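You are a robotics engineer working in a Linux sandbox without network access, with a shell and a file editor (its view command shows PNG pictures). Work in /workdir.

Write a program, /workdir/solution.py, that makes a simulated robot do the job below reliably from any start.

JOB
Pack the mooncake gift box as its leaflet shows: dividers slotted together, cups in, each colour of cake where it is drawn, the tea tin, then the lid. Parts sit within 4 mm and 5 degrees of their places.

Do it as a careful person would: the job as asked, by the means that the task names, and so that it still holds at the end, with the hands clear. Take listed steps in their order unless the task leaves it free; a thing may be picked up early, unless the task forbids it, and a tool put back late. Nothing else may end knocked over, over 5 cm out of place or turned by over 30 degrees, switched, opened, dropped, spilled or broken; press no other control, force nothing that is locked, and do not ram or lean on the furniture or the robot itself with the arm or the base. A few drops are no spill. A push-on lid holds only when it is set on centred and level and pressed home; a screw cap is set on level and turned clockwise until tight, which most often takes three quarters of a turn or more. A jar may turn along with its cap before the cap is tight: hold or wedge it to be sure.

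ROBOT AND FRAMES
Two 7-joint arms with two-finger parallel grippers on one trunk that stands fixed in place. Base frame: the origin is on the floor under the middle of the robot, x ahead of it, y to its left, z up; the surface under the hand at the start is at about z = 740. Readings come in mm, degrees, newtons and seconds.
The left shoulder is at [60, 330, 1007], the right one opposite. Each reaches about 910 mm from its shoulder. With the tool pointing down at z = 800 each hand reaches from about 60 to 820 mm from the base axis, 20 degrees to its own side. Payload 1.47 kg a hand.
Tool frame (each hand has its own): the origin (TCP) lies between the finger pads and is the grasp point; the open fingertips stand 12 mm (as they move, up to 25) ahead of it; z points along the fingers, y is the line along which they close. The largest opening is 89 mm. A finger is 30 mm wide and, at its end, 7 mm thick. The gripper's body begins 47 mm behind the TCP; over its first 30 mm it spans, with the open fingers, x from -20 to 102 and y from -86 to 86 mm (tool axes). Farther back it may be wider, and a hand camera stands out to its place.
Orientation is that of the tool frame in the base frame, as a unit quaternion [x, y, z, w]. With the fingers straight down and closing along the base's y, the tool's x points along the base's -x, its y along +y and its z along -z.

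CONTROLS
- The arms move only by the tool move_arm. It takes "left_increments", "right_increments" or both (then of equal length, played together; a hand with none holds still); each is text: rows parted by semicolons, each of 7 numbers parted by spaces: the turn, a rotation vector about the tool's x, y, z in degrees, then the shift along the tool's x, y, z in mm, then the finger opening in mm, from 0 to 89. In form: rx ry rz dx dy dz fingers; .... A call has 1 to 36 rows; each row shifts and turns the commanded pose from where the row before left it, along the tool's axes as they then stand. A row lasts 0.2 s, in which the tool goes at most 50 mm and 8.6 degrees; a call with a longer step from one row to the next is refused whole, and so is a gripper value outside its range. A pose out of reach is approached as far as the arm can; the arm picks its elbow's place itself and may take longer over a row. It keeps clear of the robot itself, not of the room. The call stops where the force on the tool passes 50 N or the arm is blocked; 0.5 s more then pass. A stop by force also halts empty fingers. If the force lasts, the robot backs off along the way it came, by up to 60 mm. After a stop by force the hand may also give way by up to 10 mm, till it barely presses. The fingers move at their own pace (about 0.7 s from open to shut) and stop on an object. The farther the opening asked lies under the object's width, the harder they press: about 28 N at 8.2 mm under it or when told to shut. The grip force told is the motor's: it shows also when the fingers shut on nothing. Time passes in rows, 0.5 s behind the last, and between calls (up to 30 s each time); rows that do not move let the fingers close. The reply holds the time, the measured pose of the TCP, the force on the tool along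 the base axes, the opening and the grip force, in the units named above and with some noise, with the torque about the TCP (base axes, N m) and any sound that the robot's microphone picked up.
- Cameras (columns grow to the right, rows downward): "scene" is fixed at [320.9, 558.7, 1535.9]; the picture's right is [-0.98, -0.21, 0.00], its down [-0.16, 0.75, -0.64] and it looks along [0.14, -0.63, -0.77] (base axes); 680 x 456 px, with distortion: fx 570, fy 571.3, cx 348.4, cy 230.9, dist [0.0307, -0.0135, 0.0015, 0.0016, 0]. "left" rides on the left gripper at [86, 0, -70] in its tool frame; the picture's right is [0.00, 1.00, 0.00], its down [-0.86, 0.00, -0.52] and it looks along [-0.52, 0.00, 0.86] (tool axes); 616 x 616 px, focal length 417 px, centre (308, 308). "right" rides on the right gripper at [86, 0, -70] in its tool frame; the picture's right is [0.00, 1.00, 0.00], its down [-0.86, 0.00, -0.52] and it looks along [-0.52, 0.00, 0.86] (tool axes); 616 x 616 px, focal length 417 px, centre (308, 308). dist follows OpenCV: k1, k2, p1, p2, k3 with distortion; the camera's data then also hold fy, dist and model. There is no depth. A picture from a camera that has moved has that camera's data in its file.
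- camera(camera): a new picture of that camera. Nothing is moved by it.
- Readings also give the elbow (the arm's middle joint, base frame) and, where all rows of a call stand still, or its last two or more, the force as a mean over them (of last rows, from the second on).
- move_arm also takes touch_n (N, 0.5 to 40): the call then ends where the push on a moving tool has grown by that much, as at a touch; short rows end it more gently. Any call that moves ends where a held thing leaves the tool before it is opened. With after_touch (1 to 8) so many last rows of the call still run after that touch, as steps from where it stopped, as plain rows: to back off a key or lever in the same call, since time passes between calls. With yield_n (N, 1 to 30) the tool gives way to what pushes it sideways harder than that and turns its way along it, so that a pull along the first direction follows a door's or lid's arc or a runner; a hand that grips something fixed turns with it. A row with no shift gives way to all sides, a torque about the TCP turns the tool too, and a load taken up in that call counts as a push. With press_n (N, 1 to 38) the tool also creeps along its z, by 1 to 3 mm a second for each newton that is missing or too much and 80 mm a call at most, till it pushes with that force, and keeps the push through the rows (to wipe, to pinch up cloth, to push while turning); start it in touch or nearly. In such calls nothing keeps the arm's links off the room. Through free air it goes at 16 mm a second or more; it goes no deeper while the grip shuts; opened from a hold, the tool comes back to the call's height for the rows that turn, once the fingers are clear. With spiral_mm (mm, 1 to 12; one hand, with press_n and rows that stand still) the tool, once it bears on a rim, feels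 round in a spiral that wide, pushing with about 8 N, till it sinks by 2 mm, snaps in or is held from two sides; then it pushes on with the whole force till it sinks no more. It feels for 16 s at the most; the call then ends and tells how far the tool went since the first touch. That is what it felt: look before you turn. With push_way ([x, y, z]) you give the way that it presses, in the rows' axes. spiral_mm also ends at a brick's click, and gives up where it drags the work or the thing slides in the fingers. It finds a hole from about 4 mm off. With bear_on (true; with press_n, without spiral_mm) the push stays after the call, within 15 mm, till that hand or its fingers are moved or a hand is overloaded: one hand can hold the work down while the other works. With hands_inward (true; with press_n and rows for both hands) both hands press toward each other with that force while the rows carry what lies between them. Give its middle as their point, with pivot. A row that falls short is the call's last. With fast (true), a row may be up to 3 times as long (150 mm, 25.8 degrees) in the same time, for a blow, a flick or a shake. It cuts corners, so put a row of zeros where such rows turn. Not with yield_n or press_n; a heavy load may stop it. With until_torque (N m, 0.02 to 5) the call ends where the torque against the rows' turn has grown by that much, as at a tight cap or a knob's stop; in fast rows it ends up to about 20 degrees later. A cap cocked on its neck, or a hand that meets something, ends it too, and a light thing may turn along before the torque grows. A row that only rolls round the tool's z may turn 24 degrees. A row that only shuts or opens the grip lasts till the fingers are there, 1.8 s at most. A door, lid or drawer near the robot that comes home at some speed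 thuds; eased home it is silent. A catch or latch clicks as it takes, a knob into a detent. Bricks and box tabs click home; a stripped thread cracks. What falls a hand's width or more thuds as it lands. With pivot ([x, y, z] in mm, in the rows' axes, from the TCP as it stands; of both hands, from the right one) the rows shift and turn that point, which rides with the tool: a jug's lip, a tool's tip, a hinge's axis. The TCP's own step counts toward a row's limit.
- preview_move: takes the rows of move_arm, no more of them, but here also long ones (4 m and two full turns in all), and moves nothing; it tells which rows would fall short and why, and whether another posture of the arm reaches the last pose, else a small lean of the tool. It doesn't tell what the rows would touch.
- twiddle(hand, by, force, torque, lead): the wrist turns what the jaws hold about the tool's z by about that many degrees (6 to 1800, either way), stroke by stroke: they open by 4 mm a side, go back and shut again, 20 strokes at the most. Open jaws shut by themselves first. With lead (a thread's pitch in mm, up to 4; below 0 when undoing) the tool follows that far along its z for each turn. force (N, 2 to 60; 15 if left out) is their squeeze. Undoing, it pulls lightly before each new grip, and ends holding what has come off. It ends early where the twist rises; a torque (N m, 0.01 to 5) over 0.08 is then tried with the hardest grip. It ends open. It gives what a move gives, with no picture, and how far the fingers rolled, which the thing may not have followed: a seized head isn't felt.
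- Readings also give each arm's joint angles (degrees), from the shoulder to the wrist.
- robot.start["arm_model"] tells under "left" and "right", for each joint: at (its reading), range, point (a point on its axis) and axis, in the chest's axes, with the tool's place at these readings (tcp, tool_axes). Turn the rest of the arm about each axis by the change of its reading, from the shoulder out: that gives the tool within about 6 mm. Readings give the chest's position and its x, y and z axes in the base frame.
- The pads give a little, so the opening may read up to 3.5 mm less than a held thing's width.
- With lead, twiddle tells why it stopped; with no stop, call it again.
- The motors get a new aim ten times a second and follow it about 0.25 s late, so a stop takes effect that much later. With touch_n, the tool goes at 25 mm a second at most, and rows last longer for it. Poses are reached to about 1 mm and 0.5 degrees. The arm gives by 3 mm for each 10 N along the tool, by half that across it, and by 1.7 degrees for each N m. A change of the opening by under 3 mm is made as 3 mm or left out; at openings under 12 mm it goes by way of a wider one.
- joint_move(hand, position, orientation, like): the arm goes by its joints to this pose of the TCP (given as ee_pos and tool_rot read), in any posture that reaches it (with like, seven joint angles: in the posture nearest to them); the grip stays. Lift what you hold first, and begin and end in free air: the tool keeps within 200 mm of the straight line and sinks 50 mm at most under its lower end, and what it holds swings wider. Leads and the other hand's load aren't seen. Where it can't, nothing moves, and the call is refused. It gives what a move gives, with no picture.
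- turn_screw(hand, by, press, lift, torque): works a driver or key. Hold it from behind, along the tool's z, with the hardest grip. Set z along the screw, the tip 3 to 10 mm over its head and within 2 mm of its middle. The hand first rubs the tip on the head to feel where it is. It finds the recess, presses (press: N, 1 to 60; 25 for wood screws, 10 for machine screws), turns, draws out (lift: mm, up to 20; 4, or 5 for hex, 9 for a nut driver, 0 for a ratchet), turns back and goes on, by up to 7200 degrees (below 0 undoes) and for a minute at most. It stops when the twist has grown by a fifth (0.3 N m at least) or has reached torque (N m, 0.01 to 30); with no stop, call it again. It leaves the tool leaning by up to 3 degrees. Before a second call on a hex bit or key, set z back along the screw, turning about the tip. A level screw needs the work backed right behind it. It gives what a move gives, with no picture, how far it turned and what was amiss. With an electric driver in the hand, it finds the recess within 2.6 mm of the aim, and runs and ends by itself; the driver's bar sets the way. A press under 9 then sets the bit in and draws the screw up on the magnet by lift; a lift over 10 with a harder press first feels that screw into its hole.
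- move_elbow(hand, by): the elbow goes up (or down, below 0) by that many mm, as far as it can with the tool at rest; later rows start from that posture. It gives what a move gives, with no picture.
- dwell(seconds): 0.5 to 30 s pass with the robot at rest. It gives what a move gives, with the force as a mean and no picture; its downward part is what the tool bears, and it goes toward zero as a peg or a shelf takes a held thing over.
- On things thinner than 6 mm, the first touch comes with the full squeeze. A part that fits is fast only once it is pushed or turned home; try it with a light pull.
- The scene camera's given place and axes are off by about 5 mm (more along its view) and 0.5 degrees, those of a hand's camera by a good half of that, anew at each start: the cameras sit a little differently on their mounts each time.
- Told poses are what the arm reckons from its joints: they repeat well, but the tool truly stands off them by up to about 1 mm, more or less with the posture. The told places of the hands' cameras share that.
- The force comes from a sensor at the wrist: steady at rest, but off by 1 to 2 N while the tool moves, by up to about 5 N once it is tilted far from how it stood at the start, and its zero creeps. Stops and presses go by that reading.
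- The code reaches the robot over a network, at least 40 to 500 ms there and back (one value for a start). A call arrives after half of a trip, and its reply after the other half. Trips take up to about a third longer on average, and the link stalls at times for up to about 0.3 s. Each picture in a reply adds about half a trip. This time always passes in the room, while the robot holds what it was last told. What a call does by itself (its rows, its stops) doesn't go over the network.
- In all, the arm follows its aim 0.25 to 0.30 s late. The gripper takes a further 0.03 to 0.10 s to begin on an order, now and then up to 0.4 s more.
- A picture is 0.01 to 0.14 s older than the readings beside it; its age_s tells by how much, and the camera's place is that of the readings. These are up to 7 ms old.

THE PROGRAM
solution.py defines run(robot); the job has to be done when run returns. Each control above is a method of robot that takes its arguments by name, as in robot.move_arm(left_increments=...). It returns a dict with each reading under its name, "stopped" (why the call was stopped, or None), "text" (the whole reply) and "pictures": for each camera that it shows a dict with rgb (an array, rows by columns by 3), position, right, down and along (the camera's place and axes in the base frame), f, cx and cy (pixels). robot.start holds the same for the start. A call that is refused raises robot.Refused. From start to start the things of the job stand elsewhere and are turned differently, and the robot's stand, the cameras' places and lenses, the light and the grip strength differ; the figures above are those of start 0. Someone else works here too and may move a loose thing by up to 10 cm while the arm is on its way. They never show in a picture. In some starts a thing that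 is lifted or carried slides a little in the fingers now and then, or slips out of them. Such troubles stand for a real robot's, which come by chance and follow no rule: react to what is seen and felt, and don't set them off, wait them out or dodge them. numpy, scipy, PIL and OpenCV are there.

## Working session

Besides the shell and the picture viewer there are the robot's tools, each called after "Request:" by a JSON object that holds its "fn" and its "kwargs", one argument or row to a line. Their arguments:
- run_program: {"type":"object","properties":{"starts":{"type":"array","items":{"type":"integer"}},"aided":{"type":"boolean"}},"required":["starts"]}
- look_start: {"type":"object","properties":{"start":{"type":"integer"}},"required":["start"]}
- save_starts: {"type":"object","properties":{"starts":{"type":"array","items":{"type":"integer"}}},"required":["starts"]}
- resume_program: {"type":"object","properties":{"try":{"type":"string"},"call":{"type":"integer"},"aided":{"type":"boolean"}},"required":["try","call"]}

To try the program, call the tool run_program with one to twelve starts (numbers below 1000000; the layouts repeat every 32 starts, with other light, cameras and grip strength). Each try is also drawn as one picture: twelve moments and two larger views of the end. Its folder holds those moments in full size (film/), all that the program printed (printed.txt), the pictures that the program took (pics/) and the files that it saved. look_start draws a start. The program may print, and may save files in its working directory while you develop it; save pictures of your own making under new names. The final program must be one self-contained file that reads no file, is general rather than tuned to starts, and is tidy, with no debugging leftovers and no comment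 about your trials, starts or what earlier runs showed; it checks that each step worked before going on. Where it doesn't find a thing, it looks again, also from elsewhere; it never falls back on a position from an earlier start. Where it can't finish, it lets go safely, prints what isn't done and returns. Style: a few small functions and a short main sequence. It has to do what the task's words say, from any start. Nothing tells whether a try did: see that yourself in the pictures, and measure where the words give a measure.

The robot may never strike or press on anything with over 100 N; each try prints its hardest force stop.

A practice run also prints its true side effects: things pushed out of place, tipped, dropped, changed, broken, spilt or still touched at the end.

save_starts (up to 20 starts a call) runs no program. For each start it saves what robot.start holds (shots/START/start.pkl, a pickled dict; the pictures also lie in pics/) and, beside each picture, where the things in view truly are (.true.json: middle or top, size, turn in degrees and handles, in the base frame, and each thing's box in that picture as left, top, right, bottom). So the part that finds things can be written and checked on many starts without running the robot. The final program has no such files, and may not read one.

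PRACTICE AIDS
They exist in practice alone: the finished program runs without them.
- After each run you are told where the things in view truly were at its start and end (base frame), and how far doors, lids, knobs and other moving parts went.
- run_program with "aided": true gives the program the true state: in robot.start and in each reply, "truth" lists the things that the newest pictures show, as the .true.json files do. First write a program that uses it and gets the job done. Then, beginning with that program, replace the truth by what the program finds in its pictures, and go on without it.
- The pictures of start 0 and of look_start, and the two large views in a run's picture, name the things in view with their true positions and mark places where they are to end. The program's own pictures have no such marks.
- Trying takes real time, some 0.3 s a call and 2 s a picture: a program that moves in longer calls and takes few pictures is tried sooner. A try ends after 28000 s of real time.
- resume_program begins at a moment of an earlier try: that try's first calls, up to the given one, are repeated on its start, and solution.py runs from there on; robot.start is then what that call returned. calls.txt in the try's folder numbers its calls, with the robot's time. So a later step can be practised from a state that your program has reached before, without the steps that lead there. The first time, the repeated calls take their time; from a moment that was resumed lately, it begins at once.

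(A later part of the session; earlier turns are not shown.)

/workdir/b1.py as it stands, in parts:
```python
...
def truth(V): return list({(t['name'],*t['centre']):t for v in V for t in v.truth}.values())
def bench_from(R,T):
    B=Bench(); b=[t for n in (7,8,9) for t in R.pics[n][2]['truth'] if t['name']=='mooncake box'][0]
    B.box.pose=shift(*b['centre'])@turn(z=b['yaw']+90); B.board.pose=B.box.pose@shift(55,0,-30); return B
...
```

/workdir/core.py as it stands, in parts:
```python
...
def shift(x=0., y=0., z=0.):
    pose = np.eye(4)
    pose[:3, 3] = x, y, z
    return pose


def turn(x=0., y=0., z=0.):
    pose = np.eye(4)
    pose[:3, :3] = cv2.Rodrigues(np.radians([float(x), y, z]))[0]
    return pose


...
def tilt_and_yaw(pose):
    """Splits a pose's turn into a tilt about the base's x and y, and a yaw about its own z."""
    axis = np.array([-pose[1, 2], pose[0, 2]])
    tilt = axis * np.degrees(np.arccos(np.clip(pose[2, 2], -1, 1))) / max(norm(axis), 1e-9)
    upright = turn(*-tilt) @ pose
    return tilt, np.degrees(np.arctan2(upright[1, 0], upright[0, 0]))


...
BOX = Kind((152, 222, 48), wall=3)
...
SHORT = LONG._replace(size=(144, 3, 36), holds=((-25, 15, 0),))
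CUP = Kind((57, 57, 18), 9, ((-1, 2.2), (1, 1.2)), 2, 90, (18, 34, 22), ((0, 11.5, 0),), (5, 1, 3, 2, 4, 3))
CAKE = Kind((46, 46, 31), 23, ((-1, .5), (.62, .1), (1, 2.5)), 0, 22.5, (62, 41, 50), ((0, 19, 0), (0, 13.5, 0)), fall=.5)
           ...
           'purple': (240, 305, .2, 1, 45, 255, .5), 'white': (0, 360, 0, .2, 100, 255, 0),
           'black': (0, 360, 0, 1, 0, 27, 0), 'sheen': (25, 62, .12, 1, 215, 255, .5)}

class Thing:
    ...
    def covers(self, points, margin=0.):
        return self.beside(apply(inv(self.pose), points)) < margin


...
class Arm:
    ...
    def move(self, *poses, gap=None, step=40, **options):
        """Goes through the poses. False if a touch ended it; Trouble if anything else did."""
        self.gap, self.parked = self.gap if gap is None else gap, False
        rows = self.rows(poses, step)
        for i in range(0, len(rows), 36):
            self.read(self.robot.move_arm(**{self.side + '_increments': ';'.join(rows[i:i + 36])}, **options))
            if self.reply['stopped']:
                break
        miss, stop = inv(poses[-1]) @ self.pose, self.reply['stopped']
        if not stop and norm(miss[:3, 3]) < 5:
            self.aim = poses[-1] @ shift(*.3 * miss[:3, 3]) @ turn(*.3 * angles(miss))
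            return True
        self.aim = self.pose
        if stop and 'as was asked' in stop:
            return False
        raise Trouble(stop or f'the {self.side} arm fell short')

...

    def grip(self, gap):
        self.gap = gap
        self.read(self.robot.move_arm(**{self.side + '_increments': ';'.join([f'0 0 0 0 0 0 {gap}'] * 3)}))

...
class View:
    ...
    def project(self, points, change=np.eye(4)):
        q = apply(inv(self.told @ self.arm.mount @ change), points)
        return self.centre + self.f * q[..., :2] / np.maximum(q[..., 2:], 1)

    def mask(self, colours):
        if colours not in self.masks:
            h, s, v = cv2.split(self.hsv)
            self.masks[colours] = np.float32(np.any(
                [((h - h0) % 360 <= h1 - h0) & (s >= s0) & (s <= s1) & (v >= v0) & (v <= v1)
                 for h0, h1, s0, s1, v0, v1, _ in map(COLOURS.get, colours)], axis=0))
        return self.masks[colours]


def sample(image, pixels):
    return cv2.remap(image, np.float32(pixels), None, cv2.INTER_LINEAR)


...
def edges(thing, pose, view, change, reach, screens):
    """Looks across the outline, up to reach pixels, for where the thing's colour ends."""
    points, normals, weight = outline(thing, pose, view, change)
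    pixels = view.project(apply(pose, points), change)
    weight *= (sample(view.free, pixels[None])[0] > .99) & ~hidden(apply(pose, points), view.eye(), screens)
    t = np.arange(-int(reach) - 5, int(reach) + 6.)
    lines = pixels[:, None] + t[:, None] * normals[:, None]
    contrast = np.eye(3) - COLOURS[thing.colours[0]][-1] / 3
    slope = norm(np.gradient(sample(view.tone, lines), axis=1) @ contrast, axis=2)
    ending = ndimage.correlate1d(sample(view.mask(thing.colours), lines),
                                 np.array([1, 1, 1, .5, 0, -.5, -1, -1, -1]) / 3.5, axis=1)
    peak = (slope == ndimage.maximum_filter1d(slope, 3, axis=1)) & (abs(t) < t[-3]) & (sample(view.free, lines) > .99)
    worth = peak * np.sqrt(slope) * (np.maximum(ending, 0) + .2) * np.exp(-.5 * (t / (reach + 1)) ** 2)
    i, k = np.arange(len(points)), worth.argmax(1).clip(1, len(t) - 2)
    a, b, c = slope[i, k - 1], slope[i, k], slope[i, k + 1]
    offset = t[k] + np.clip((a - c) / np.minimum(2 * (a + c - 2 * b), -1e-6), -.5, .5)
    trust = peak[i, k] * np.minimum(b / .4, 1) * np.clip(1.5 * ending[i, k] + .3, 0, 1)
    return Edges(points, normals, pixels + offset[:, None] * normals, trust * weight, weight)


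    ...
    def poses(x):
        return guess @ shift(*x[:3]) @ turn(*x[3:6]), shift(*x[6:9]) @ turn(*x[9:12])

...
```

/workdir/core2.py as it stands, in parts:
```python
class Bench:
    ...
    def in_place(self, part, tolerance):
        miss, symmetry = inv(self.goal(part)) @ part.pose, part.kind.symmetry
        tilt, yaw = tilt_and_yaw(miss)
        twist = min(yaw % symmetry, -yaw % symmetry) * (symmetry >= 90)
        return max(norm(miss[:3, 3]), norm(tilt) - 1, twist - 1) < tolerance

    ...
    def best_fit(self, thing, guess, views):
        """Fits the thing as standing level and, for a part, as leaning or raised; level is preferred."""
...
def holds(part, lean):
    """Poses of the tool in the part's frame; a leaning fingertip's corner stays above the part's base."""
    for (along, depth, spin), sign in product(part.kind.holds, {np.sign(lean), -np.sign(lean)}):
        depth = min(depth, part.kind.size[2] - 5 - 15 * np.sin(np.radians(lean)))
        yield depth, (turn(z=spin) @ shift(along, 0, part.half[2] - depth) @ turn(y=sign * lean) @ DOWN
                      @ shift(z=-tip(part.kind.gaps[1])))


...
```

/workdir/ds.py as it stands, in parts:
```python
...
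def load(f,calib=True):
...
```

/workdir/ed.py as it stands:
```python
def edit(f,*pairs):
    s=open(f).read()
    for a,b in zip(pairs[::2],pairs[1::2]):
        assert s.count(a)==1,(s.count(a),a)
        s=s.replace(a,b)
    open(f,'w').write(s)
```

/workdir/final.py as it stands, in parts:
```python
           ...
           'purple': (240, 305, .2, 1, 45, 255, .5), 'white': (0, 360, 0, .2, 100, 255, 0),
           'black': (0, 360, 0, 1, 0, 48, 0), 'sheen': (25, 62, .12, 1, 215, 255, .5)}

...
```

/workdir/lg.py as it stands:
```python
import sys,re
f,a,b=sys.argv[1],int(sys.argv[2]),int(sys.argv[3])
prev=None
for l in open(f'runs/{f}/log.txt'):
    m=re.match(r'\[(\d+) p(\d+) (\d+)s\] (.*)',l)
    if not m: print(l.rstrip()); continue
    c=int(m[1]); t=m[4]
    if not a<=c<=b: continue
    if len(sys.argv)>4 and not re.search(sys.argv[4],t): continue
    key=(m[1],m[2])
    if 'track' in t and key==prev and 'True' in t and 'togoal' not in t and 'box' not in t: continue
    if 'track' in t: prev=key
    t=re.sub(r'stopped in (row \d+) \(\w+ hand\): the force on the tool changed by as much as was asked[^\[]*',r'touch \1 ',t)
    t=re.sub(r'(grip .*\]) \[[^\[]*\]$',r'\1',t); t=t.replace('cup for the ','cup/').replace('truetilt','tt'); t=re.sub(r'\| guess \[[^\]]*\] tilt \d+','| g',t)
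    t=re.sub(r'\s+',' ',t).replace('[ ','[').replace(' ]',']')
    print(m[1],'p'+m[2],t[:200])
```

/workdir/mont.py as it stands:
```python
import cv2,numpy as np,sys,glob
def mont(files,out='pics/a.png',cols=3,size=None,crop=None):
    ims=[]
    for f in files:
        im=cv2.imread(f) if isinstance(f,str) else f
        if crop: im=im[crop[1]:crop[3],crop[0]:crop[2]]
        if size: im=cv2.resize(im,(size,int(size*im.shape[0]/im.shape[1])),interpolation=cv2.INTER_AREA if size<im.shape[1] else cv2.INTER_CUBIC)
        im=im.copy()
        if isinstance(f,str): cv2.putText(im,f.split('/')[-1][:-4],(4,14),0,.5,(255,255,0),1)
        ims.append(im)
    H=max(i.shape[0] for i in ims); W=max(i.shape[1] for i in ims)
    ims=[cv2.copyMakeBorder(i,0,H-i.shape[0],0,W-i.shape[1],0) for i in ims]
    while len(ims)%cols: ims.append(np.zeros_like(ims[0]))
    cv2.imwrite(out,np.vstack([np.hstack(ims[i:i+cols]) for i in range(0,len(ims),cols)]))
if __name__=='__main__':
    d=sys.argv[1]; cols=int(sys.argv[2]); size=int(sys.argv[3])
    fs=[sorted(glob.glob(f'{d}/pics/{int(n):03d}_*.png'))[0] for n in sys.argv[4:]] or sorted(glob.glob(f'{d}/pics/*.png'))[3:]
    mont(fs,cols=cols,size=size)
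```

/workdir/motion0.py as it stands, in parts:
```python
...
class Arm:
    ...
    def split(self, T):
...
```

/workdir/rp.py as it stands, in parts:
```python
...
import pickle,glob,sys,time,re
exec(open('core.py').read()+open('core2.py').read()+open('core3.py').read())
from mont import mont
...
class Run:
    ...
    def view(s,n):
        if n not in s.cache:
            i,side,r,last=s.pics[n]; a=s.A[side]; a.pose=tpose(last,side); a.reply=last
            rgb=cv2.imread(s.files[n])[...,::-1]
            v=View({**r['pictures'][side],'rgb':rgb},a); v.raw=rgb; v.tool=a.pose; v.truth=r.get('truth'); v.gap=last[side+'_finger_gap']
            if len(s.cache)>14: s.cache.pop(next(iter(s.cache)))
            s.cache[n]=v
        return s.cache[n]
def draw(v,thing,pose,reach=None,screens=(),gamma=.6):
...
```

```bash
cd /workdir && for r in 004 005 006 007 008; do echo == $r; grep -i -E 'cup|gap' runs/${r}_start0/printed.txt | head -24 | cut -c1-170; done; cat b1.py | head -30
```

```text
== 004
right go [ 450. -450. 1050.] err [-0.1  0.2  0.5] [-0.11 -0.23  0.  ] F [ 0.2  0.1 -0.3] gap 88.8 0.0 None t 1.8 []
left_finger_gap: 88.8
right_finger_gap: 88.8
left go [ 638.  -19. 1036.] err [0.3 0.1 0.8] [-0.01 -0.06 -0.11] F [ 0.2 -0.8 -0.3] gap 88.8 0.1 None t 4.1 []
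left go [718. -19. 976.] err [ 0.1 -0.5  0.8] [ 0.   -0.06  0.  ] F [ 0.3 -0.4 -0.8] gap 88.8 0.1 None t 7.1 []
left go [548. -79. 906.] err [-1.2  1.1 -1.1] [0.09 0.15 0.13] F [-0.4  0.5  0.7] gap 88.8 0.1 None t 10.4 []
left go [468. -79. 876.] err [0.  0.1 0.1] [-0.23  0.   -0.23] F [-0.2 -0.3  0.2] gap 88.8 0.0 None t 12.9 []
left go [428. 171. 876.] err [ 1.5 -0.4 -0.8] [ 0.27 -0.17  0.31] F [ 0.5 -0.1 -1.1] gap 88.8 0.0 None t 15.8 []
left go [608. 161. 876.] err [-0.2  0.2 -0.4] [0.11 0.11 0.  ] F [ 0.1 -0.3 -0.3] gap 88.8 0.0 None t 18.6 []
right go [ 448. -324.  856.] err [-1.1 -0.8 -1.3] [0.   0.34 0.  ] F [-0.2  0.   0.2] gap 88.8 0.0 None t 21.5 []
right go [ 638. -214.  856.] err [0.4 0.7 0.7] [0.34 0.11 0.  ] F [-0.1  0.2  0.4] gap 88.8 0.0 None t 24.4 []
== 005
left go [ 380.  250. 1000.] err [0.2 0.5 0.1] [0.23 0.   0.  ] F [-0.2 -0.3 -0.2] gap 88.8 0.0 None t 2.0 []
right go [ 500. -250. 1000.] err [-0.1 -0.5 -0.1] [ 0.08 -0.24  0.08] F [-0.1 -0.1  0.1] gap 88.8 0.1 None t 5.3 []
right go [ 500. -200.  960.] err [0.  1.2 0.5] [ 0.   -0.11  0.21] F [-0.3  0.   0. ] gap 88.8 0.0 None t 8.7 []
right go [500.   0. 900.] err [-0.2 -0.6  1. ] [ 0.11 -0.11 -0.01] F [0.  0.1 0.1] gap 88.8 0.0 None t 10.8 []
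left go [400. 200. 940.] err [-0.2 -0.2 -0.4] [-0.09  0.02  0.31] F [ 0.6 -1.  -4. ] gap 88.8 0.1 None t 13.9 []
left go [400.   0. 940.] err [1.3 1.  0.3] [-0.11  0.02 -0.2 ] F [ 0.5 -1.3 -4. ] gap 88.8 0.0 None t 16.8 []
right go [ 4.998e+02 -6.000e-01  9.010e+02] err [-0.2  0.8 -0.2] [ 0.11 -0.   -0.11] F [0.1 0.1 0. ] gap 88.8 0.0 None t 18.0 []
right go [4.996e+02 2.000e-01 9.008e+02] err [0. 0. 0.] [0. 0. 0.] F [0.  0.1 0. ] gap 88.8 0.1 None t 19.1 []
right go [4.996e+02 2.000e-01 9.008e+02] err [-0.2 -0.1  0. ] [ 0.11  0.57 -0.  ] F [-0.1  0.2  0.1] gap 70.0 0.0 None t 21.7 []
right go [4.994e+02 1.000e-01 9.008e+02] err [0. 0. 0.] [0. 0. 0.] F [-0.2  0.1  0.1] gap 70.0 0.2 None t 22.8 []
right go [4.994e+02 1.000e-01 9.008e+02] err [0. 0. 0.] [0. 0. 0.] F [0.  0.3 0. ] gap 56.8 0.0 None t 25.2 []
right go [4.994e+02 1.000e-01 9.008e+02] err [0. 0. 0.] [0. 0. 0.] F [-0.1  0.1  0.3] gap 56.8 0.0 None t 26.4 []
right go [4.994e+02 1.000e-01 9.008e+02] err [0. 0. 0.] [0. 0. 0.] F [-0.1  0.   0. ] gap 45.9 0.2 None t 29.0 []
right go [4.994e+02 1.000e-01 9.008e+02] err [0. 0. 0.] [0. 0. 0.] F [-0.1 -0.2  0.1] gap 45.9 0.1 None t 30.1 []
right go [4.994e+02 1.000e-01 9.008e+02] err [0. 0. 0.] [0. 0. 0.] F [-0.2  0.   0.1] gap 30.0 0.1 None t 32.6 []
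right go [4.994e+02 1.000e-01 9.008e+02] err [0. 0. 0.] [0. 0. 0.] F [0.  0.2 0.1] gap 30.0 0.1 None t 33.7 []
right go [4.994e+02 1.000e-01 9.008e+02] err [0. 0. 0.] [0. 0. 0.] F [0.2 0.2 0. ] gap 14.9 0.0 None t 36.3 []
right go [4.994e+02 1.000e-01 9.008e+02] err [0. 0. 0.] [0. 0. 0.] F [-0.1  0.   0.1] gap 14.9 0.0 None t 37.4 []
right go [4.994e+02 1.000e-01 9.008e+02] err [0. 0. 0.] [0. 0. 0.] F [0.1 0.1 0. ] gap 2.0 0.0 None t 40.0 []
right go [4.994e+02 1.000e-01 9.008e+02] err [0. 0. 0.] [0. 0. 0.] F [0.  0.1 0. ] gap 2.0 0.1 None t 41.1 []
right go [4.994e+02 1.000e-01 9.008e+02] err [0. 0. 0.] [0. 0. 0.] F [-0.1  0.3  0. ] gap 0.0 23.2 None t 43.5 []
right go [4.994e+02 1.000e-01 9.008e+02] err [0. 0. 0.] [0. 0. 0.] F [-0.2  0.   0.1] gap 0.0 22.7 None t 44.7 []
right go [4.994e+02 1.000e-01 9.008e+02] err [ 0.1  0.2 -0.1] [ 0.24 -0.24 -0.32] F [-0.2  0.   0. ] gap 46.5 0.1 None t 49.3 []
right go [4.995e+02 3.000e-01 9.007e+02] err [ 0.2 -0.2  0.1] [-0.16 -0.    0.16] F [-0.1 -0.1 -0.1] gap 88.8 0.1 None t 51.5 []
== 006
right go [ 450. -450. 1000.] err [0.7 0.3 0.5] [-0.11 -0.11  0.  ] F [0.2 0.  0.1] gap 88.8 0.0 T [0.0, 0.03, 0.01]  
left go [491. 171. 860.] err [0.5 0.3 0.2] [-0.16  0.    0.16] F [0.1 0.  0.1] gap 20.1 0.0 T [0.0, 0.0, 0.0]  
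left go [491. 171. 797.] err [-0.2 -0.9 -0.1] [-0.16  0.   -0.16] F [ 0.  -0.2  0.2] gap 20.1 0.1 T [0.02, 0.0, 0.0]  
left go [491. 171. 797.] err [-0.2  0.5  0.4] [ 0.41 -0.08 -0.16] F [ 0.1 -0.3 -0.1] gap 20.1 0.0 T [0.04, 0.0, 0.01]  
left go [491. 171. 860.] err [-0.3  0.   0.6] [0.   0.   0.32] F [-0.3 -0.1 -0.4] gap 2.6 24.9 T [0.01, -0.05, 0.0]  
left go [488. -79. 850.] err [1.5 0.  0.2] [-0.08  0.24 -0.32] F [ 0.3  0.1 -0.2] gap 2.6 25.2 T [-0.02, 0.04, 0.0]  
left go [488. -79. 850.] err [-0.8 -0.2 -0.1] [-0.24 -0.08  0.32] F [ 0.  -0.4 -0.2] gap 2.6 25.4 T [0.06, -0.01, 0.0]  
left go [488. -79. 795.] err [ 0.2 -0.4  6.3] [ 0.32 -0.16  0.08] F [ 0.1 -0.7  0.3] gap 2.6 24.8 T [0.03, 0.0, 0.01] stopped in row 2 (left hand): the force on the tool 
left go [488. -79. 880.] err [0.1 0.9 0.7] [-0.24  0.24 -0.4 ] F [ 0.  -0.3  0.3] gap 20.1 0.1 T [0.04, -0.02, 0.0]  
left go [446. 145. 880.] err [ 1.  -0.1  0.4] [-0.   -0.16  0.16] F [0.3 0.1 0.1] gap 20.1 0.0 T [0.0, 0.04, 0.0]  
left go [446. 145. 797.] err [-0.1  0.1 -0.5] [-0.16 -0.16  0.08] F [ 0.1  0.1 -0.1] gap 20.1 0.0 T [-0.01, 0.02, 0.0]  
left go [446. 145. 797.] err [-0.2  0.3 -0.6] [0.   0.32 0.08] F [-0.1 -0.2 -0.2] gap 20.1 0.1 T [0.03, -0.02, 0.0]  
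left go [446. 145. 870.] err [ 0.5 -0.5  0.8] [-0.4  -0.08  0.08] F [-0.1 -0.1 -0.2] gap 2.6 24.7 T [0.01, -0.01, 0.0]  
left go [463.  -42.5 855. ] err [0.6 0.  0.2] [ 0.11  0.   -0.34] F [-0.2  0.2  0.1] gap 2.6 25.2 T [-0.05, -0.03, 0.0]  
left go [463.  -42.5 855. ] err [ 0.7 -0.2  0.4] [0.11 0.   0.  ] F [-0.2  0.  -0.3] gap 2.6 25.4 T [0.0, -0.03, 0.0]  
left go [463.  -42.5 795. ] err [-0.2  0.3  5.6] [0.11 0.   0.  ] F [ 0.3 -0.3  0.4] gap 2.6 24.7 T [0.03, 0.03, 0.01] stopped in row 2 (left hand): the force on the tool
left go [463.  -42.5 880. ] err [-1.4  0.1 -0.1] [-0.23 -0.23  0.11] F [-0.4  0.1 -0.2] gap 20.1 0.0 T [-0.01, -0.06, 0.0]  
left go [401. 145. 880.] err [ 0.8  0.2 -0.2] [ 0.08  0.08 -0.16] F [-0.4  0.   0.1] gap 20.1 0.0 T [0.0, -0.05, 0.0]  
left go [401. 145. 797.] err [-0.5 -0.4 -0.2] [-0.08 -0.08  0.08] F [-0.1  0.1 -0.3] gap 20.1 0.1 T [-0.01, -0.01, 0.0]  
left go [401. 145. 797.] err [ 0.7 -0.2  0.3] [-0.08 -0.08  0.08] F [0.3 0.  0.2] gap 20.1 0.1 T [-0.01, 0.04, 0.0]  
left go [401. 145. 870.] err [-0.3  0.2 -0.1] [0.   0.   0.08] F [-0.1 -0.3 -0.6] gap 2.6 25.0 T [0.03, -0.01, -0.01]  
left go [ 463.  -115.5  855. ] err [ 0.  -0.2  0.3] [ 0.   -0.23 -0.11] F [-0.3 -0.3  0.2] gap 2.6 25.1 T [0.04, -0.05, 0.0]  
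left go [ 463.  -115.5  855. ] err [0.1 0.2 0.4] [ 0.11 -0.11 -0.23] F [ 0.   0.  -0.3] gap 2.6 24.9 T [0.0, 0.0, 0.0]  
left go [ 463.  -115.5  795. ] err [-0.3  0.  48.9] [0.   0.11 0.11] F [-0.8  0.3  1. ] gap 2.6 25.5 T [-0.02, 0.01, -0.01] stopped in row 1 (left hand): the force on the
== 007
right go [ 560. -333.  900.] err [-0.3  0.5  0.1] [0.   0.11 0.  ] F [-0.2  0.1 -0.2] gap 88.8 0.0 T [-0.01, -0.03, 0.0]  
right go [ 560. -333.  850.] err [-0.6  0.4 -0.4] [-0.11 -0.11  0.  ] F [-0.4 -0.1  0. ] gap 60.1 0.2 T [0.02, -0.07, 0.0]  
right go [ 560.  -333.   793.6] err [ 0.  -0.2  0.2] [0.11 0.34 0.  ] F [-0.2  0.1  0.1] gap 60.1 0.0 T [-0.02, -0.04, 0.0]  
right go [ 560.  -333.   808.6] err [-0.7  0.3 -0.4] [ 0.34 -0.34  0.11] F [-0.3 -0.1  0.1] gap 46.9 0.0 T [0.01, -0.04, 0.0]  
right go [ 560.  -333.   793.6] err [0.8 0.5 0.3] [0.   0.34 0.  ] F [-0.1  0.2  0.3] gap 46.9 0.0 T [-0.03, -0.01, 0.0]  
right go [ 560.  -333.   808.6] err [-0.1 -0.4 -0.3] [-0.11 -0.23  0.  ] F [-0.1  0.   0. ] gap 45.9 0.0 T [0.01, -0.02, 0.0]  
right go [ 560.  -333.   793.6] err [-0.7  0.1 -0.6] [0.   0.34 0.11] F [-0.2 -0.4  0.1] gap 45.9 0.0 T [0.06, -0.03, 0.0]  
right go [ 560.  -333.   808.6] err [ 0.5 -0.5  0.7] [-0.11 -0.23 -0.46] F [-0.3  0.1 -0.3] gap 44.9 0.1 T [0.0, -0.05, -0.01]  
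right go [ 560.  -333.   793.6] err [0.  0.7 0.2] [-0.11 -0.23  0.  ] F [0.  0.1 0. ] gap 44.9 0.1 T [-0.01, -0.01, 0.0]  
right go [ 560. -333.  850.] err [-0.7 -0.8  0.1] [ 0.34 -0.34  0.11] F [ 0.  -0.3  0.1] gap 60.1 0.1 T [0.05, 0.0, 0.0]  
right go [ 548. -244.  850.] err [0.3 0.4 0. ] [-0.11 -0.11  0.23] F [ 0.2 -0.1 -0.2] gap 60.1 0.0 T [0.02, 0.03, 0.0]  
right go [ 548.  -244.   793.6] err [-0.1  0.4  0.3] [-0.11  0.34 -0.34] F [-0.1  0.   0.4] gap 60.1 0.1 T [0.0, -0.02, -0.01]  
right go [ 548.  -244.   808.6] err [-0.5 -0.2 -1. ] [ 0.   -0.11  0.23] F [ 0.  -0.1 -0.2] gap 44.9 0.2 T [0.02, 0.0, -0.01]  
right go [ 548.  -244.   793.6] err [0.9 0.  0.7] [-0.11  0.    0.34] F [-0.4 -0.3  1. ] gap 45.2 1.2 T [0.01, -0.05, 0.0]  
right go [ 548.  -244.   808.6] err [ 0.1  0.1 -0.2] [ 0.   -0.11  0.11] F [ 0.   0.1 -0.8] gap 44.6 1.6 T [-0.01, -0.01, -0.01]  
right go [ 548.  -244.   793.6] err [0.  0.  0.1] [0. 0. 0.] F [ 0.2 -0.2 -0.5] gap 44.6 1.8 T [0.04, 0.01, 0.0]  
right go [ 548.  -244.   808.6] err [-0.3 -0.7  0.1] [ 0.   -0.11  0.11] F [-0.1 -0.1 -0.8] gap 43.9 2.4 T [0.02, -0.02, -0.01]  
right go [ 548.  -244.   793.6] err [0.9 1.1 0.1] [ 0.    0.11 -0.46] F [-0.3 -0.3  1.1] gap 43.9 1.7 T [0.0, -0.01, 0.0]  
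right go [ 548. -244.  850.] err [-0.1 -0.7  0. ] [0.   0.   0.11] F [-0.1 -0.4  0. ] gap 60.1 0.1 T [0.05, -0.03, 0.0]  
right go [ 468. -248.  850.] err [-0.3  0.3 -0.6] [ 0.11 -0.11  0.  ] F [-0.3 -0.4 -0.2] gap 60.1 0.1 T [0.05, -0.04, -0.01]  
right go [ 468.  -248.   793.6] err [0.3 0.6 0.8] [0.   0.11 0.  ] F [ 0.  -0.2  0.1] gap 60.1 0.1 T [0.02, -0.01, 0.0]  
right go [ 468.  -248.   808.6] err [-0.1 -0.7  0.4] [0. 0. 0.] F [-0.2 -0.1 -0.5] gap 44.6 0.9 T [0.03, -0.03, -0.01]  
right go [ 468.  -248.   793.6] err [0.1 0.4 0. ] [0.   0.11 0.  ] F [-0.2  0.   0. ] gap 44.6 0.3 T [0.02, -0.05, 0.0]  
right go [ 468.  -248.   808.6] err [ 0.6  0.5 -0.2] [0.   0.11 0.  ] F [-0.4 -0.2 -0.3] gap 41.9 0.0 T [0.03, -0.07, -0.01] stopped in row 3 (right hand): the held thing
== 008
left go [ 400.  330. 1000.] err [-0.3  0.4  0.5] [-0.24 -0.08 -0.08] F [-0.4 -0.1  0. ] gap 88.8 0.0 J [11.0, -26.9, -9.3, 136.6, -4.5, 70.2, -85.7]  
right go [ 588. -430.  850.] err [0.6 0.  0.3] [ 0.16  0.16 -0.16] F [ 0.  -0.1  0. ] gap 20.1 0.1 J [114.2, -40.7, -114.7, 107.5, -42.5, 60.8, -73.0]  
right go [ 588. -430.  780.] err [0.6 0.9 1. ] [-0.08  0.08  0.16] F [-0.4  0.3  2.2] gap 20.1 0.0 J [118.9, -46.3, -122.3, 109.1, -49.1, 53.7, -69.0]  
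right go [ 588. -430.  795.] err [0.6 0.2 0.3] [-0.08  0.08  0.16] F [-0.1  0.  -0.1] gap 29.7 0.1 J [117.7, -45.0, -120.6, 109.1, -47.9, 55.0, -69.7]  
right go [ 588. -430.  780.] err [0.5 0.2 0.6] [-0.08  0.08  0.16] F [0.  0.1 0.8] gap 29.7 0.1 J [118.6, -46.5, -122.0, 109.1, -49.5, 53.8, -68.9]  
right go [ 588. -430.  795.] err [0.5 0.2 0.7] [-0.08  0.08  0.16] F [-0.1  0.  -0.1] gap 32.0 0.1 J [117.4, -45.3, -120.2, 109.1, -48.2, 55.2, -69.5]  
right go [ 588. -430.  780.] err [0.2 0.2 0.5] [-0.08  0.08  0.16] F [-0.1  0.   0.1] gap 32.0 0.1 J [119.1, -45.9, -122.7, 109.3, -48.7, 53.3, -69.3]  
right go [ 588. -430.  795.] err [ 0.7 -0.1  1. ] [-0.08  0.08  0.16] F [ 0.   0.  -0.2] gap 36.3 0.0 J [118.0, -44.7, -121.0, 109.1, -47.4, 54.8, -70.0]  
right go [ 588. -430.  780.] err [0.1 0.3 0.5] [-0.08  0.08  0.16] F [-0.2 -0.2  0. ] gap 36.3 0.0 J [118.8, -46.1, -122.4, 109.3, -49.1, 53.5, -69.1]  
right go [ 588. -430.  795.] err [0.1 0.1 1.1] [-0.08  0.08  0.16] F [-0.1  0.1 -0.4] gap 40.3 0.0 J [117.6, -44.8, -120.6, 109.3, -47.7, 54.9, -69.8]  
right go [ 588. -430.  780.] err [1.  0.7 0.3] [-0.08  0.08  0.16] F [ 0.   0.1 -0.1] gap 40.3 0.1 J [118.8, -46.5, -122.1, 109.1, -49.4, 53.7, -68.9]  
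right go [ 588. -430.  850.] err [0.1 0.3 0.7] [-0.24  0.08  0.16] F [-0.2 -0.2 -0.1] gap 20.1 0.0 J [114.3, -40.0, -115.1, 108.0, -42.1, 60.1, -72.8]  
right go [ 663.2 -223.6  853.8] err [ 0.6 -1.   1.2] [-0.21  0.01  0.07] F [ 0.   0.6 -0.2] gap 20.1 0.0 J [149.1, -69.3, -112.8, 61.4, -31.4, 88.7, -105.3]  
right go [ 663.2 -223.6  783.8] err [ 0.2 -0.1  1.1] [-0.21  0.01  0.07] F [-0.1  0.4  0.1] gap 20.1 0.0 J [148.7, -74.8, -114.8, 64.1, -35.0, 82.5, -106.4]  
right go [ 663.2 -223.6  798.8] err [ 1.1 -0.1  0.9] [-0.36 -0.04  0.03] F [-0.2  0.7  0. ] gap 34.0 0.1 J [148.7, -73.7, -114.1, 63.7, -34.5, 83.8, -106.0]  
right go [ 663.2 -223.6  783.8] err [0.7 0.2 0.9] [-0.21  0.01  0.07] F [-0.2  0.6  0.1] gap 34.0 0.1 J [148.8, -75.0, -114.6, 63.8, -35.2, 82.7, -106.4]  
right go [ 663.2 -223.6  798.8] err [ 0.3 -0.3  0.8] [-0.36 -0.04  0.03] F [-0.2  0.6 -0.3] gap 38.3 0.1 J [148.5, -73.9, -113.8, 63.8, -34.8, 83.9, -105.9]  
right go [ 663.2 -223.6  783.8] err [0.5 0.1 0.7] [-0.21  0.01  0.07] F [-0.1  0.6  0.3] gap 38.3 0.0 J [148.6, -75.2, -114.3, 64.0, -35.6, 82.7, -106.2]  
right go [ 663.2 -223.6  798.8] err [ 0.4 -0.3  0.4] [-0.21  0.01  0.07] F [ 0.   0.5 -0.4] gap 41.9 0.1 J [148.9, -73.1, -115.3, 63.9, -33.3, 83.4, -106.5]  
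right go [ 663.2 -223.6  783.8] err [ 1.1 -0.4  1.2] [-0.21  0.01  0.07] F [-0.6  0.4  1.6] gap 42.2 0.0 J [149.1, -74.3, -115.7, 63.8, -34.1, 82.4, -106.9]  
right go [ 663.2 -223.6  798.8] err [ 1.4 -0.   0.7] [-0.24 -0.    0.17] F [-0.2  0.4 -0.4] gap 45.9 0.1 J [149.1, -73.3, -115.0, 63.5, -33.7, 83.7, -106.4]  
right go [ 663.2 -223.6  783.8] err [ 0.5 -0.1  1. ] [-0.24 -0.    0.17] F [-0.2  0.8  0.1] gap 45.9 0.1 J [149.0, -74.5, -115.4, 63.9, -34.4, 82.5, -106.7]  
right go [ 663.2 -223.6  798.8] err [ 0.4 -0.   1. ] [-0.33 -0.09  0.31] F [ 0.   0.3 -0.5] gap 50.5 0.0 J [148.8, -73.4, -114.6, 63.9, -34.0, 83.7, -106.1]  
right go [ 663.2 -223.6  783.8] err [0.7 0.1 0.6] [-0.24 -0.    0.17] F [-0.1  0.3  0.1] gap 50.8 0.2 J [149.0, -74.7, -115.2, 63.8, -34.8, 82.5, -106.5]  
"""Survey benchmark for the white cake: rank of the true candidate, true and best false score."""
from rp import *
import os
def surveys(R):
    ns=[n for n in R.pics if R.pics[n][3][R.pics[n][1]+'_ee_pos'][2]>1020]
    return [ns[i:i+4] for i in range(0,len(ns)-3,4)]
def truth(V): return list({(t['name'],*t['centre']):t for v in V for t in v.truth}.values())
def bench_from(R,T):
    B=Bench(); b=[t for n in (7,8,9) for t in R.pics[n][2]['truth'] if t['name']=='mooncake box'][0]
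    B.box.pose=shift(*b['centre'])@turn(z=b['yaw']+90); B.board.pose=B.box.pose@shift(55,0,-30); return B
def colour(t,V):
    best={}
    for c in CELLS:
        best[c]=np.mean([sample(v.mask((c,)),v.project(np.array(t['centre'])+grid([-8,0,8],[-8,0,8],[14]))[None]).mean() for v in V])
    return max(best,key=best.get)
if __name__=='__main__':
  for name in sys.argv[1:]:
    R=Run(name); seen=set()
    for ns in surveys(R):
        V=[R.view(n) for n in ns]; key=round(V[0].tool[0,3],-1)
        if key in seen: continue
        seen.add(key); T=truth(V); B=bench_from(R,T); th=[p for p in B.parts if p.name=='white cake'][0]
        W=[t for t in T if t['name']=='mooncake' and colour(t,V)=='white']
        if len(W)!=1: print(name,ns,'white?',len(W)); continue
        c=np.array(W[0]['centre']); other=[np.array(t['centre']) for t in T if t['name'] in('mooncake','cake cup','tea tin') and t is not W[0]]
        ok=lambda p:B.board.covers(p,30)&np.all([norm(p[...,:2]-o[:2],axis=-1)>35 for o in other],axis=0)
        F=[B.best_fit(th,g,V) for g in islice(candidates(th,V,767.5,ok),8)]; d=[norm(f.pose[:3,3]-c) for f in F]
        hit=[i for i in range(len(F)) if d[i]<8]; tr=B.best_fit(th,shift(*c),V)
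        print(name,key,apply(inv(B.box.pose),c).round(),W[0]['tilt'],'rank',hit[:1],'true %.2f'%tr.score,tr.pose[:3,3]-c,'false %.2f'%max([f.score for f,x in zip(F,d) if x>=8]+[0]),flush=True)
```

```bash
cd /workdir && ls runs/008_start0/pics | head -50 | tr '\n' ' '; sed -n '/^def run/,$p' runs/008_start0/solution.py | head -50
```

```text
000_left.json 000_left.png 000_right.json 000_right.png 000_scene.json 000_scene.png 008_right.json 008_right.png 014_right.json 014_right.png 020_right.json 020_right.png 027_right.json 027_right.png 037_right.json 037_right.png 044_right.json 044_right.png 050_right.json 050_right.png 056_right.json 056_right.png 063_right.json 063_right.png 073_right.json 073_right.png 083_right.json 083_right.png 089_right.json 089_right.png 095_right.json 095_right.png 105_right.json 105_right.png 113_left.json 113_left.png 116_left.json 116_left.png 118_left.json 118_left.png 122_left.json 122_left.png 123_left.json 123_left.png 125_left.json 125_left.png 129_left.json 129_left.png def run(robot):
    L=Hand(robot,'left'); H=Hand(robot,'right')
    L.go([400,330,1000],rz(90)@DOWN)
    def test(c,R,z,open_,gs,name='cake cup'):
        c=np.array([*c,0.]); p=c+[0,0,z]-R[:,2]*24
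        H.go(p+[0,0,70],R,gap=open_); H.go(p,R,step=15)
        for g in gs:
            H.grip(g,5); H.go(p+[0,0,15],R,step=5); near(robot,H,name,c); H.go(p,R,step=5); H.grip(open_)
        H.go(p+[0,0,70],R)
    test([588,-430],rz(-90)@DOWN,756,20,(30,32,36,40))
    test([656,-214],rz(37-90)@ry(30)@DOWN,763,20,(34,38,42,46,50))
    test([685,-125-27.7],rz(0)@ry(-10)@DOWN,760,14,(0,))
    test([388,-363],rz(70-180)@DOWN,756,70,(56,54,50))
    test([709,-413],rz(-90)@DOWN,787-2.5,70,(50,),'tea tin')
    H.go([450,-450,1000],rz(-90)@DOWN)
    R=rz(90)@DOWN
    L.go([616,157,860],R,gap=50); L.look(); L.go([616,157,780+24.5],R,step=15); L.grip(0); L.look(); L.go([616,157,860],R,step=10); L.look()
    L.go([488,-79,860],R); L.go([488,-79,815],R,touch_n=5); L.look(); near(robot,L,'mooncake box lid',np.array([488,-79,0]))
    L.go([488,-79,815],R,touch_n=20); near(robot,L,'mooncake box lid',np.array([488,-79,0]))
    L.grip(50); L.go([488,-79,900],R); near(robot,L,'mooncake box lid',np.array([488,-79,0]))
```

```bash
cd /workdir && python3 -c "
from mont import *
import glob
fs=[f'runs/008_start0/pics/{n:03d}_right.png' for n in (14,20,27,37,44,50,56,63)]
ims=[np.uint8(255*(cv2.imread(f)/255.)**.6)[300:616,100:516] for f in fs]
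mont(ims,cols=4,size=330)
"; grep -n "cup" runs/008_start0/printed.txt | grep -v "^.*go " | head -14 | cut -c1-150
```

```text
(no output)
```

View /workdir/pics/a.png

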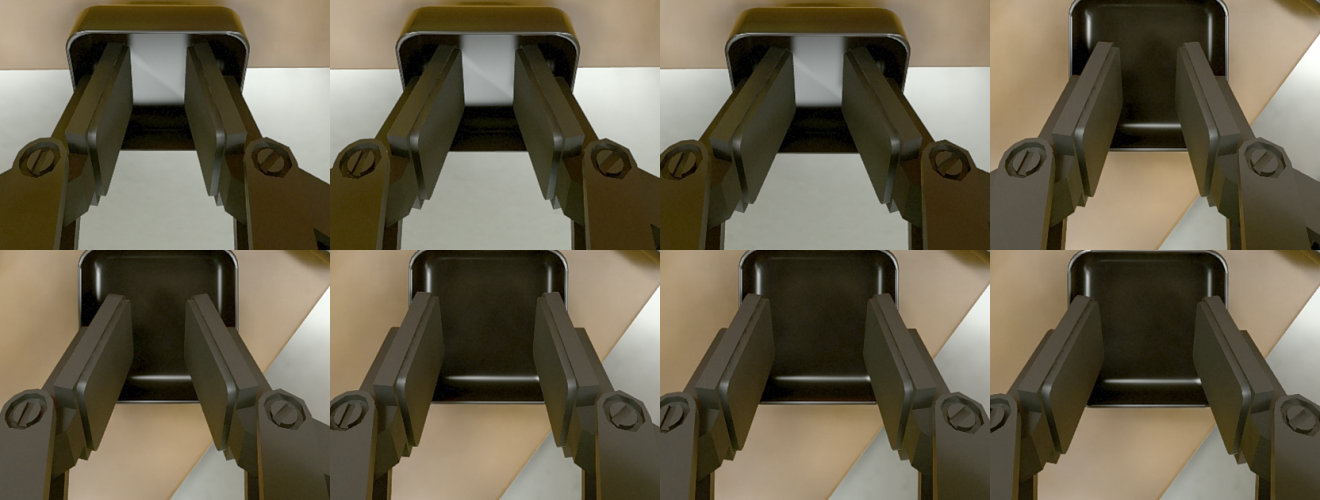

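```bash
cd /workdir && grep -v " go " runs/008_start0/printed.txt | head -24 | cut -c1-170
```

```text
right grip 30 -> 29.7 0.0 F [-0.2  0.1  2.7] 
       [([588.0, -431.0, 775.0], 179.0, 0)]
right grip 20 -> 19.5 0.0 F [0.1 0.1 1. ] 
right grip 32 -> 32.3 0.1 F [-0.1  0.   0.2] 
       [([588.0, -431.0, 776.0], 180.0, 0)]
right grip 20 -> 20.5 0.1 F [0.6 0.  1.6] 
right grip 36 -> 36.3 0.0 F [-0.1  0.   0.2] 
       [([588.0, -431.0, 776.0], 180.0, 0)]
right grip 20 -> 20.1 0.0 F [0.5 0.1 1.7] 
right grip 40 -> 40.3 0.0 F [-0.1  0.2 -0.1] 
       [([588.0, -431.0, 777.0], 180.0, 0)]
right grip 20 -> 20.1 0.1 F [0.4 0.3 1.4] 
right grip 34 -> 34.0 0.0 F [-0.1  0.7 -0.2] 
       [([656.0, -214.0, 776.0], 37.0, 0)]
right grip 20 -> 20.1 0.1 F [0.  0.8 1. ] 
right grip 38 -> 38.3 0.0 F [-0.5  0.8 -0.1] 
       [([656.0, -214.0, 776.0], 37.0, 1)]
right grip 20 -> 19.1 0.0 F [0.2 1.  1.6] 
right grip 42 -> 41.9 0.1 F [0.  0.6 0. ] 
       [([657.0, -215.0, 776.0], 37.0, 0)]
right grip 20 -> 20.1 0.1 F [-0.1  0.2  2.8] 
right grip 46 -> 45.9 0.1 F [-0.2  0.5  0.3] 
       [([657.0, -215.0, 776.0], 37.0, 1)]
right grip 20 -> 19.5 0.1 F [0.5 0.1 2.5] 
```

```bash
cd /workdir && python3 -c "
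import pickle,numpy as np
R=pickle.load(open('runs/011_start0/rec.pkl','rb'))
for i in range(173,180):
    n,a,r=R[i]
    if n=='camera': continue
    rows=a.get('right_increments','').split(';')
    print(i,n,len(rows),rows[0],'|',rows[-1],r['right_ee_pos'],r['right_joint angles'],r['stopped'])
print(R[177][2]['text'][:900])
"; python3 lg.py 011_start1 0 900 'TROUBLE|GAVE' | cut -c1-120 | head; python3 lg.py 011_start11 0 900 'TROUBLE|GAVE' | cut -c1-120 | head -12
```

```text
173 move_arm 1 0.083 0.119 -0.021 0.230 0.715 1.137 18.000 | 0.083 0.119 -0.021 0.230 0.715 1.137 18.000 [683.0, -123.9, 783.7] [5.1, 45.6, 17.9, 85.6, -21.0, 45.4, 31.8] None
174 move_arm 1 -0.031 0.119 -0.028 -0.068 0.720 1.100 18.000 | -0.031 0.119 -0.028 -0.068 0.720 1.100 18.000 [683.9, -124.3, 783.5] [4.9, 45.5, 17.9, 86.0, -21.0, 44.7, 31.7] None
175 move_arm 1 -0.155 -0.338 0.079 -0.949 0.329 0.785 18.000 | -0.155 -0.338 0.079 -0.949 0.329 0.785 18.000 [684.0, -124.5, 783.5] [4.8, 45.6, 18.1, 85.7, -20.9, 45.0, 31.5] None
176 move_arm 3 0 0 0 0 0 0 34 | 0 0 0 0 0 0 34 [683.7, -124.3, 784.4] [4.8, 45.5, 18.1, 85.7, -20.7, 45.1, 31.5] None
177 move_arm 9 -0.089 -0.036 0.024 0.559 0.011 -7.018 34.000 | 0.000 0.000 0.000 1.117 0.000 -9.098 34.000 [681.8, -125.9, 854.1] [4.5, 39.4, 19.3, 83.7, -18.2, 53.6, 30.1] None
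178 move_arm 3 0.000 0.000 0.000 -0.000 0.000 0.000 34.000 | 0.000 0.000 0.000 0.000 0.000 0.000 34.000 [683.1, -124.3, 860.4] [4.5, 38.9, 19.4, 83.7, -18.1, 53.7, 29.6] None
179 move_arm 32 0.001 -0.001 0.001 -0.295 0.003 2.384 34.000 | 0.000 0.000 0.000 -0.298 0.000 2.426 34.000 [683.4, -124.5, 784.6] [5.8, 45.3, 17.0, 85.8, -20.2, 45.1, 31.3] stopped in row 32 (right hand): the force on the tool changed by as much as was asked; the commanded pose now lies on the row's line, as far along as the tool got
t: 357.3
left_ee_pos: [399.8, 399.7, 1079.7]
left_tool_rot: [0.708, 0.706, 0.0, -0.001]
left_contact_force: [-0.4, -0.1, -0.3]
left_torque: [0.01, -0.07, 0.0]
left_finger_gap: 88.8
left_grasp_force: 0.0
left_joint angles: [-10.3, -25.4, -0.9, 122.8, -0.5, 82.7, 78.9]
left_elbow: [-17.0, 317.0, 1294.0]
right_ee_pos: [681.8, -125.9, 854.1]
right_tool_rot: [0.998, -0.008, 0.058, 0.002]
right_contact_force: [0.0, -0.6, -0.5]
right_torque: [0.1, -0.01, 0.02]
right_finger_gap: 33.7
right_grasp_force: 0.0
right_joint angles: [4.5, 39.4, 19.3, 83.7, -18.2, 53.6, 30.1]
right_elbow: [281.9, -294.9, 1201.9]
right joints allow a turn about the tool's z of: [180.0, -220.0]
chest position: [0.0, 0.2, 1007.0]
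chest axes: [[1.0, 0.0, 0.0], [0.0, 1.0, 0.0], [0.0, 0.0, 1.0]]
125 p34 TROUBLE the hand met something on its way to the cup/pink cake
143 p40 TROUBLE the hand met something on its way to the cup/pink cake
232 p61 TROUBLE the hand met something on its way to the cup/white cake
250 p67 TROUBLE the hand met something on its way to the cup/white cake
268 p73 TROUBLE the hand met something on its way to the cup/white cake
286 p79 TROUBLE the hand met something on its way to the cup/white cake
304 p85 TROUBLE the hand met something on its way to the cup/white cake
322 p91 TROUBLE the hand met something on its way to the cup/white cake
340 p97 TROUBLE the hand met something on its way to the cup/white cake
340 p97 GAVE UP cup/white cake
149 p39 TROUBLE the hand met something on its way to the cup/green cake
192 p50 TROUBLE the hand met something on its way to the cup/white cake
398 p100 TROUBLE the hand met something on its way to the pink cake
421 p110 TROUBLE found no steady way to take the pink cake
463 p123 TROUBLE the hand met something on its way to the pink cake
481 p129 TROUBLE the hand met something on its way to the pink cake
499 p135 TROUBLE the hand met something on its way to the pink cake
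499 p135 GAVE UP pink cake
```

```bash
cd /workdir && cat > e1.py <<'EOF'
from ed import edit
edit('core.py',
"(18, 34, 22), ((0, 11.5, 0),)", "(18, 38, 22), ((0, 11, 0),)",
"'black': (0, 360, 0, 1, 0, 27, 0)", "'black': (0, 360, 0, 1, 0, 48, 0)",
"""    def mask(self, colours):
        if colours not in self.masks:
            h, s, v = cv2.split(self.hsv)
            self.masks[colours] = np.float32(np.any(""",
"""    def mask(self, colours, light=1.):
        if (colours, light) not in self.masks:
            h, s, v = cv2.split(self.hsv / np.float32([1, 1, light]))
            self.masks[colours, light] = np.float32(np.any(""",
"(v >= v0) & (v <= v1)", "(v >= v0) & (np.minimum(v, 255) <= v1)",
"        return self.masks[colours]\n", "        return self.masks[colours, light]\n",
"""    ending = ndimage.correlate1d(sample(view.mask(thing.colours), lines),""",
"""    in_shade = thing.kind is CUP and any(t.kind is BOX and t.covers(pose[:3, 3]) for t in screens)
    ending = ndimage.correlate1d(sample(view.mask(thing.colours, .56 if in_shade else 1.), lines),""",
"""        miss, stop = inv(poses[-1]) @ self.pose, self.reply['stopped']
""",
"""        if not self.reply['stopped'] and norm((self.pose - poses[-1])[:3, 3]) > 3:
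            self.grip(self.gap)
        miss, stop = inv(poses[-1]) @ self.pose, self.reply['stopped']
""",
"""    def grip(self, gap):
""", """    def grip(self, gap):
        \"\"\"Stands still for a moment, with the fingers at this opening.\"\"\"
""")
edit('core2.py',
"part.kind.size[2] - 5 - 15", "part.kind.size[2] - 6.5 - 15",
"""        return max(norm(miss[:3, 3]), norm(tilt) - 1, twist - 1) < tolerance""",
"""        return max(norm(miss[:3, 3] * [1, 1, .6]), twist - 1, 0 if part.small else norm(tilt)) < tolerance""")
EOF
python3 e1.py && python3 b3.py 'cup|cake' 011_start0 011_start1 011_start2 011_start11 && python3 b4.py 011_start1 009_start23 011_start2
```

```text
cake cup in            n= 29 xy 0.84/1.8 z +0.0/0.0 tilt 0.0/0 yaw 0.7 score 0.82/0.73 newest 0.68 011_start0:67 011_start11:64
cake cup lean          n=  1 xy 1.40/1.4 z +1.8/1.8 tilt 3.6/4 yaw 1.2 score 0.68/0.68 newest 0.61 011_start11:61 011_start11:61
cake cup out           n= 24 xy 0.72/1.6 z +0.0/0.0 tilt 0.0/0 yaw 0.6 score 0.79/0.67 newest 0.66 011_start1:34 011_start1:40
mooncake in            n= 43 xy 0.85/1.9 z +0.2/2.0 tilt 1.1/10 yaw 0.0 score 0.66/0.55 newest 0.53 011_start2:73 011_start2:68
mooncake lean          n=  2 xy 0.66/0.8 z +0.1/0.9 tilt 0.9/1 yaw 3.7 score 0.86/0.85 newest 0.86 011_start11:86 011_start11:86
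mooncake out           n= 12 xy 0.61/1.0 z +0.5/0.5 tilt 0.0/0 yaw 0.0 score 0.83/0.81 newest 0.84 011_start2:82 011_start0:122
white in               n=  2 xy 1.24/1.3 z +0.0/0.0 tilt 0.0/0 yaw 0.0 score 0.65/0.63 newest 0.63 011_start2:103 011_start2:101
white out              n=  1 xy 1.20/1.2 z +0.5/0.5 tilt 0.0/0 yaw 0.0 score 0.46/0.46 newest 0.43 011_start2:98 011_start2:98
011_start1 20 cup/purple cake MISSING [np.float64(0.3), np.float64(0.32), np.float64(0.26), np.float64(0.27), np.float64(0.24)]; white cake [ 0.1 -0.3  0.5] s0.43 k0 tt0
009_start23 20 cup/purple cake [-9.73  6.98  4.46] s0.36 k0 tt16
011_start2 20 white cake [2.   0.41 0.5 ] s0.42 k0 tt0
```

```bash
cd /workdir && cat > t11.py <<'EOF'
from b1 import *
R=Run('011_start1'); V=[R.view(n) for n in (3,4,5,6)]; T=truth(V)
t=[t for t in T if t['name']=='cake cup' and t['tilt']>5][0]; print(t)
B=bench_from(R,T); th=B.parts[3]; c=np.array(t['centre'],float)
f=B.best_fit(th,shift(*c)@turn(z=t['yaw']),V); print(f.score,f.pose[:3,3]-c,tilt_and_yaw(f.pose))
ims=[]
for v in V:
    p=v.project(c).astype(int); print(p)
    if 0<p[0]<616 and 0<p[1]<616:
        for im in (np.uint8(255*(v.raw[...,::-1]/255.)**.6),draw(v,th,f.pose,5),cv2.cvtColor(np.uint8(255*v.mask(('black',))),cv2.COLOR_GRAY2BGR)):
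            ims.append(cv2.resize(cv2.getRectSubPix(im,(130,130),tuple(map(float,p))),(390,390),interpolation=cv2.INTER_CUBIC))
mont(ims,cols=3)
EOF
python3 t11.py; python3 lg.py 011_start1 0 345 'cup' | grep -E "search|white" | head -12 | cut -c1-150
```

```text
{'name': 'cake cup', 'centre': [763.0, -374.0, 758.0], 'size': [57.0, 57.0, 18.0], 'yaw': 80.0, 'tilt': 17, 'foot_top_z': [740.0, 776.0]}
0.5844283520969281 [ 1.2 -1.6 -0.8] (array([23. , -1.2]), np.float64(79.91822867386409))
[419 522]
[402 593]
[78  1]
[139 267]
24 p12  search cup/yellow cake [654. -215.5 758.1] 1
24 p12  search cup/pink cake [727.2 -94. 758.4] 0
24 p12  search cup/green cake [695.3 51.4 757.9] 1
24 p12  search cup/white cake [657.8 -331.5 761.] 0
24 p12  search cup/purple cake [764.3 -372.1 757.1] 19
204 p56  track cup/white cake True 0.88/0.84 [656.4 -329.7 761.] tilt 0 ERR [0.4 0.3 0.] tt 0 dyaw -0.3
204 p56 PLAN cup/white cake right lean 0 [0. 80.7 520.8] [30.8 149. 443.2] to [505.5 -64.8 765.]
214 p57  held cup/white cake 0.48 moved [2.6 0.1 -1.] [-0.3 2.6 0.1] [502. -65.4 840.5] tilt 3 ERR [-3. -0.4 -1.5] tt 1 dyaw 0.1 | g ERR [-0.5 -0.3 -0
225 p59  track cup/white cake True 0.63/0.50 [509.4 -66.4 765.] tilt 0 ERR [0.4 -0.4 0.] tt 0 dyaw 0.5 togoal [3.4 -0.6 0.]
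229 p61  track cup/white cake True 0.68/0.82 [509.8 -66.5 765.] tilt 0 ERR [0.8 -0.5 0.] tt 0 dyaw 0.4 togoal [3.8 -0.7 0.]
229 p61 PLAN cup/white cake right lean 0 [30.4 149. 446.] [30.7 148.8 443.1] to [506. -65.8 765.]
232 p61 TROUBLE the hand met something on its way to the cup/white cake
```

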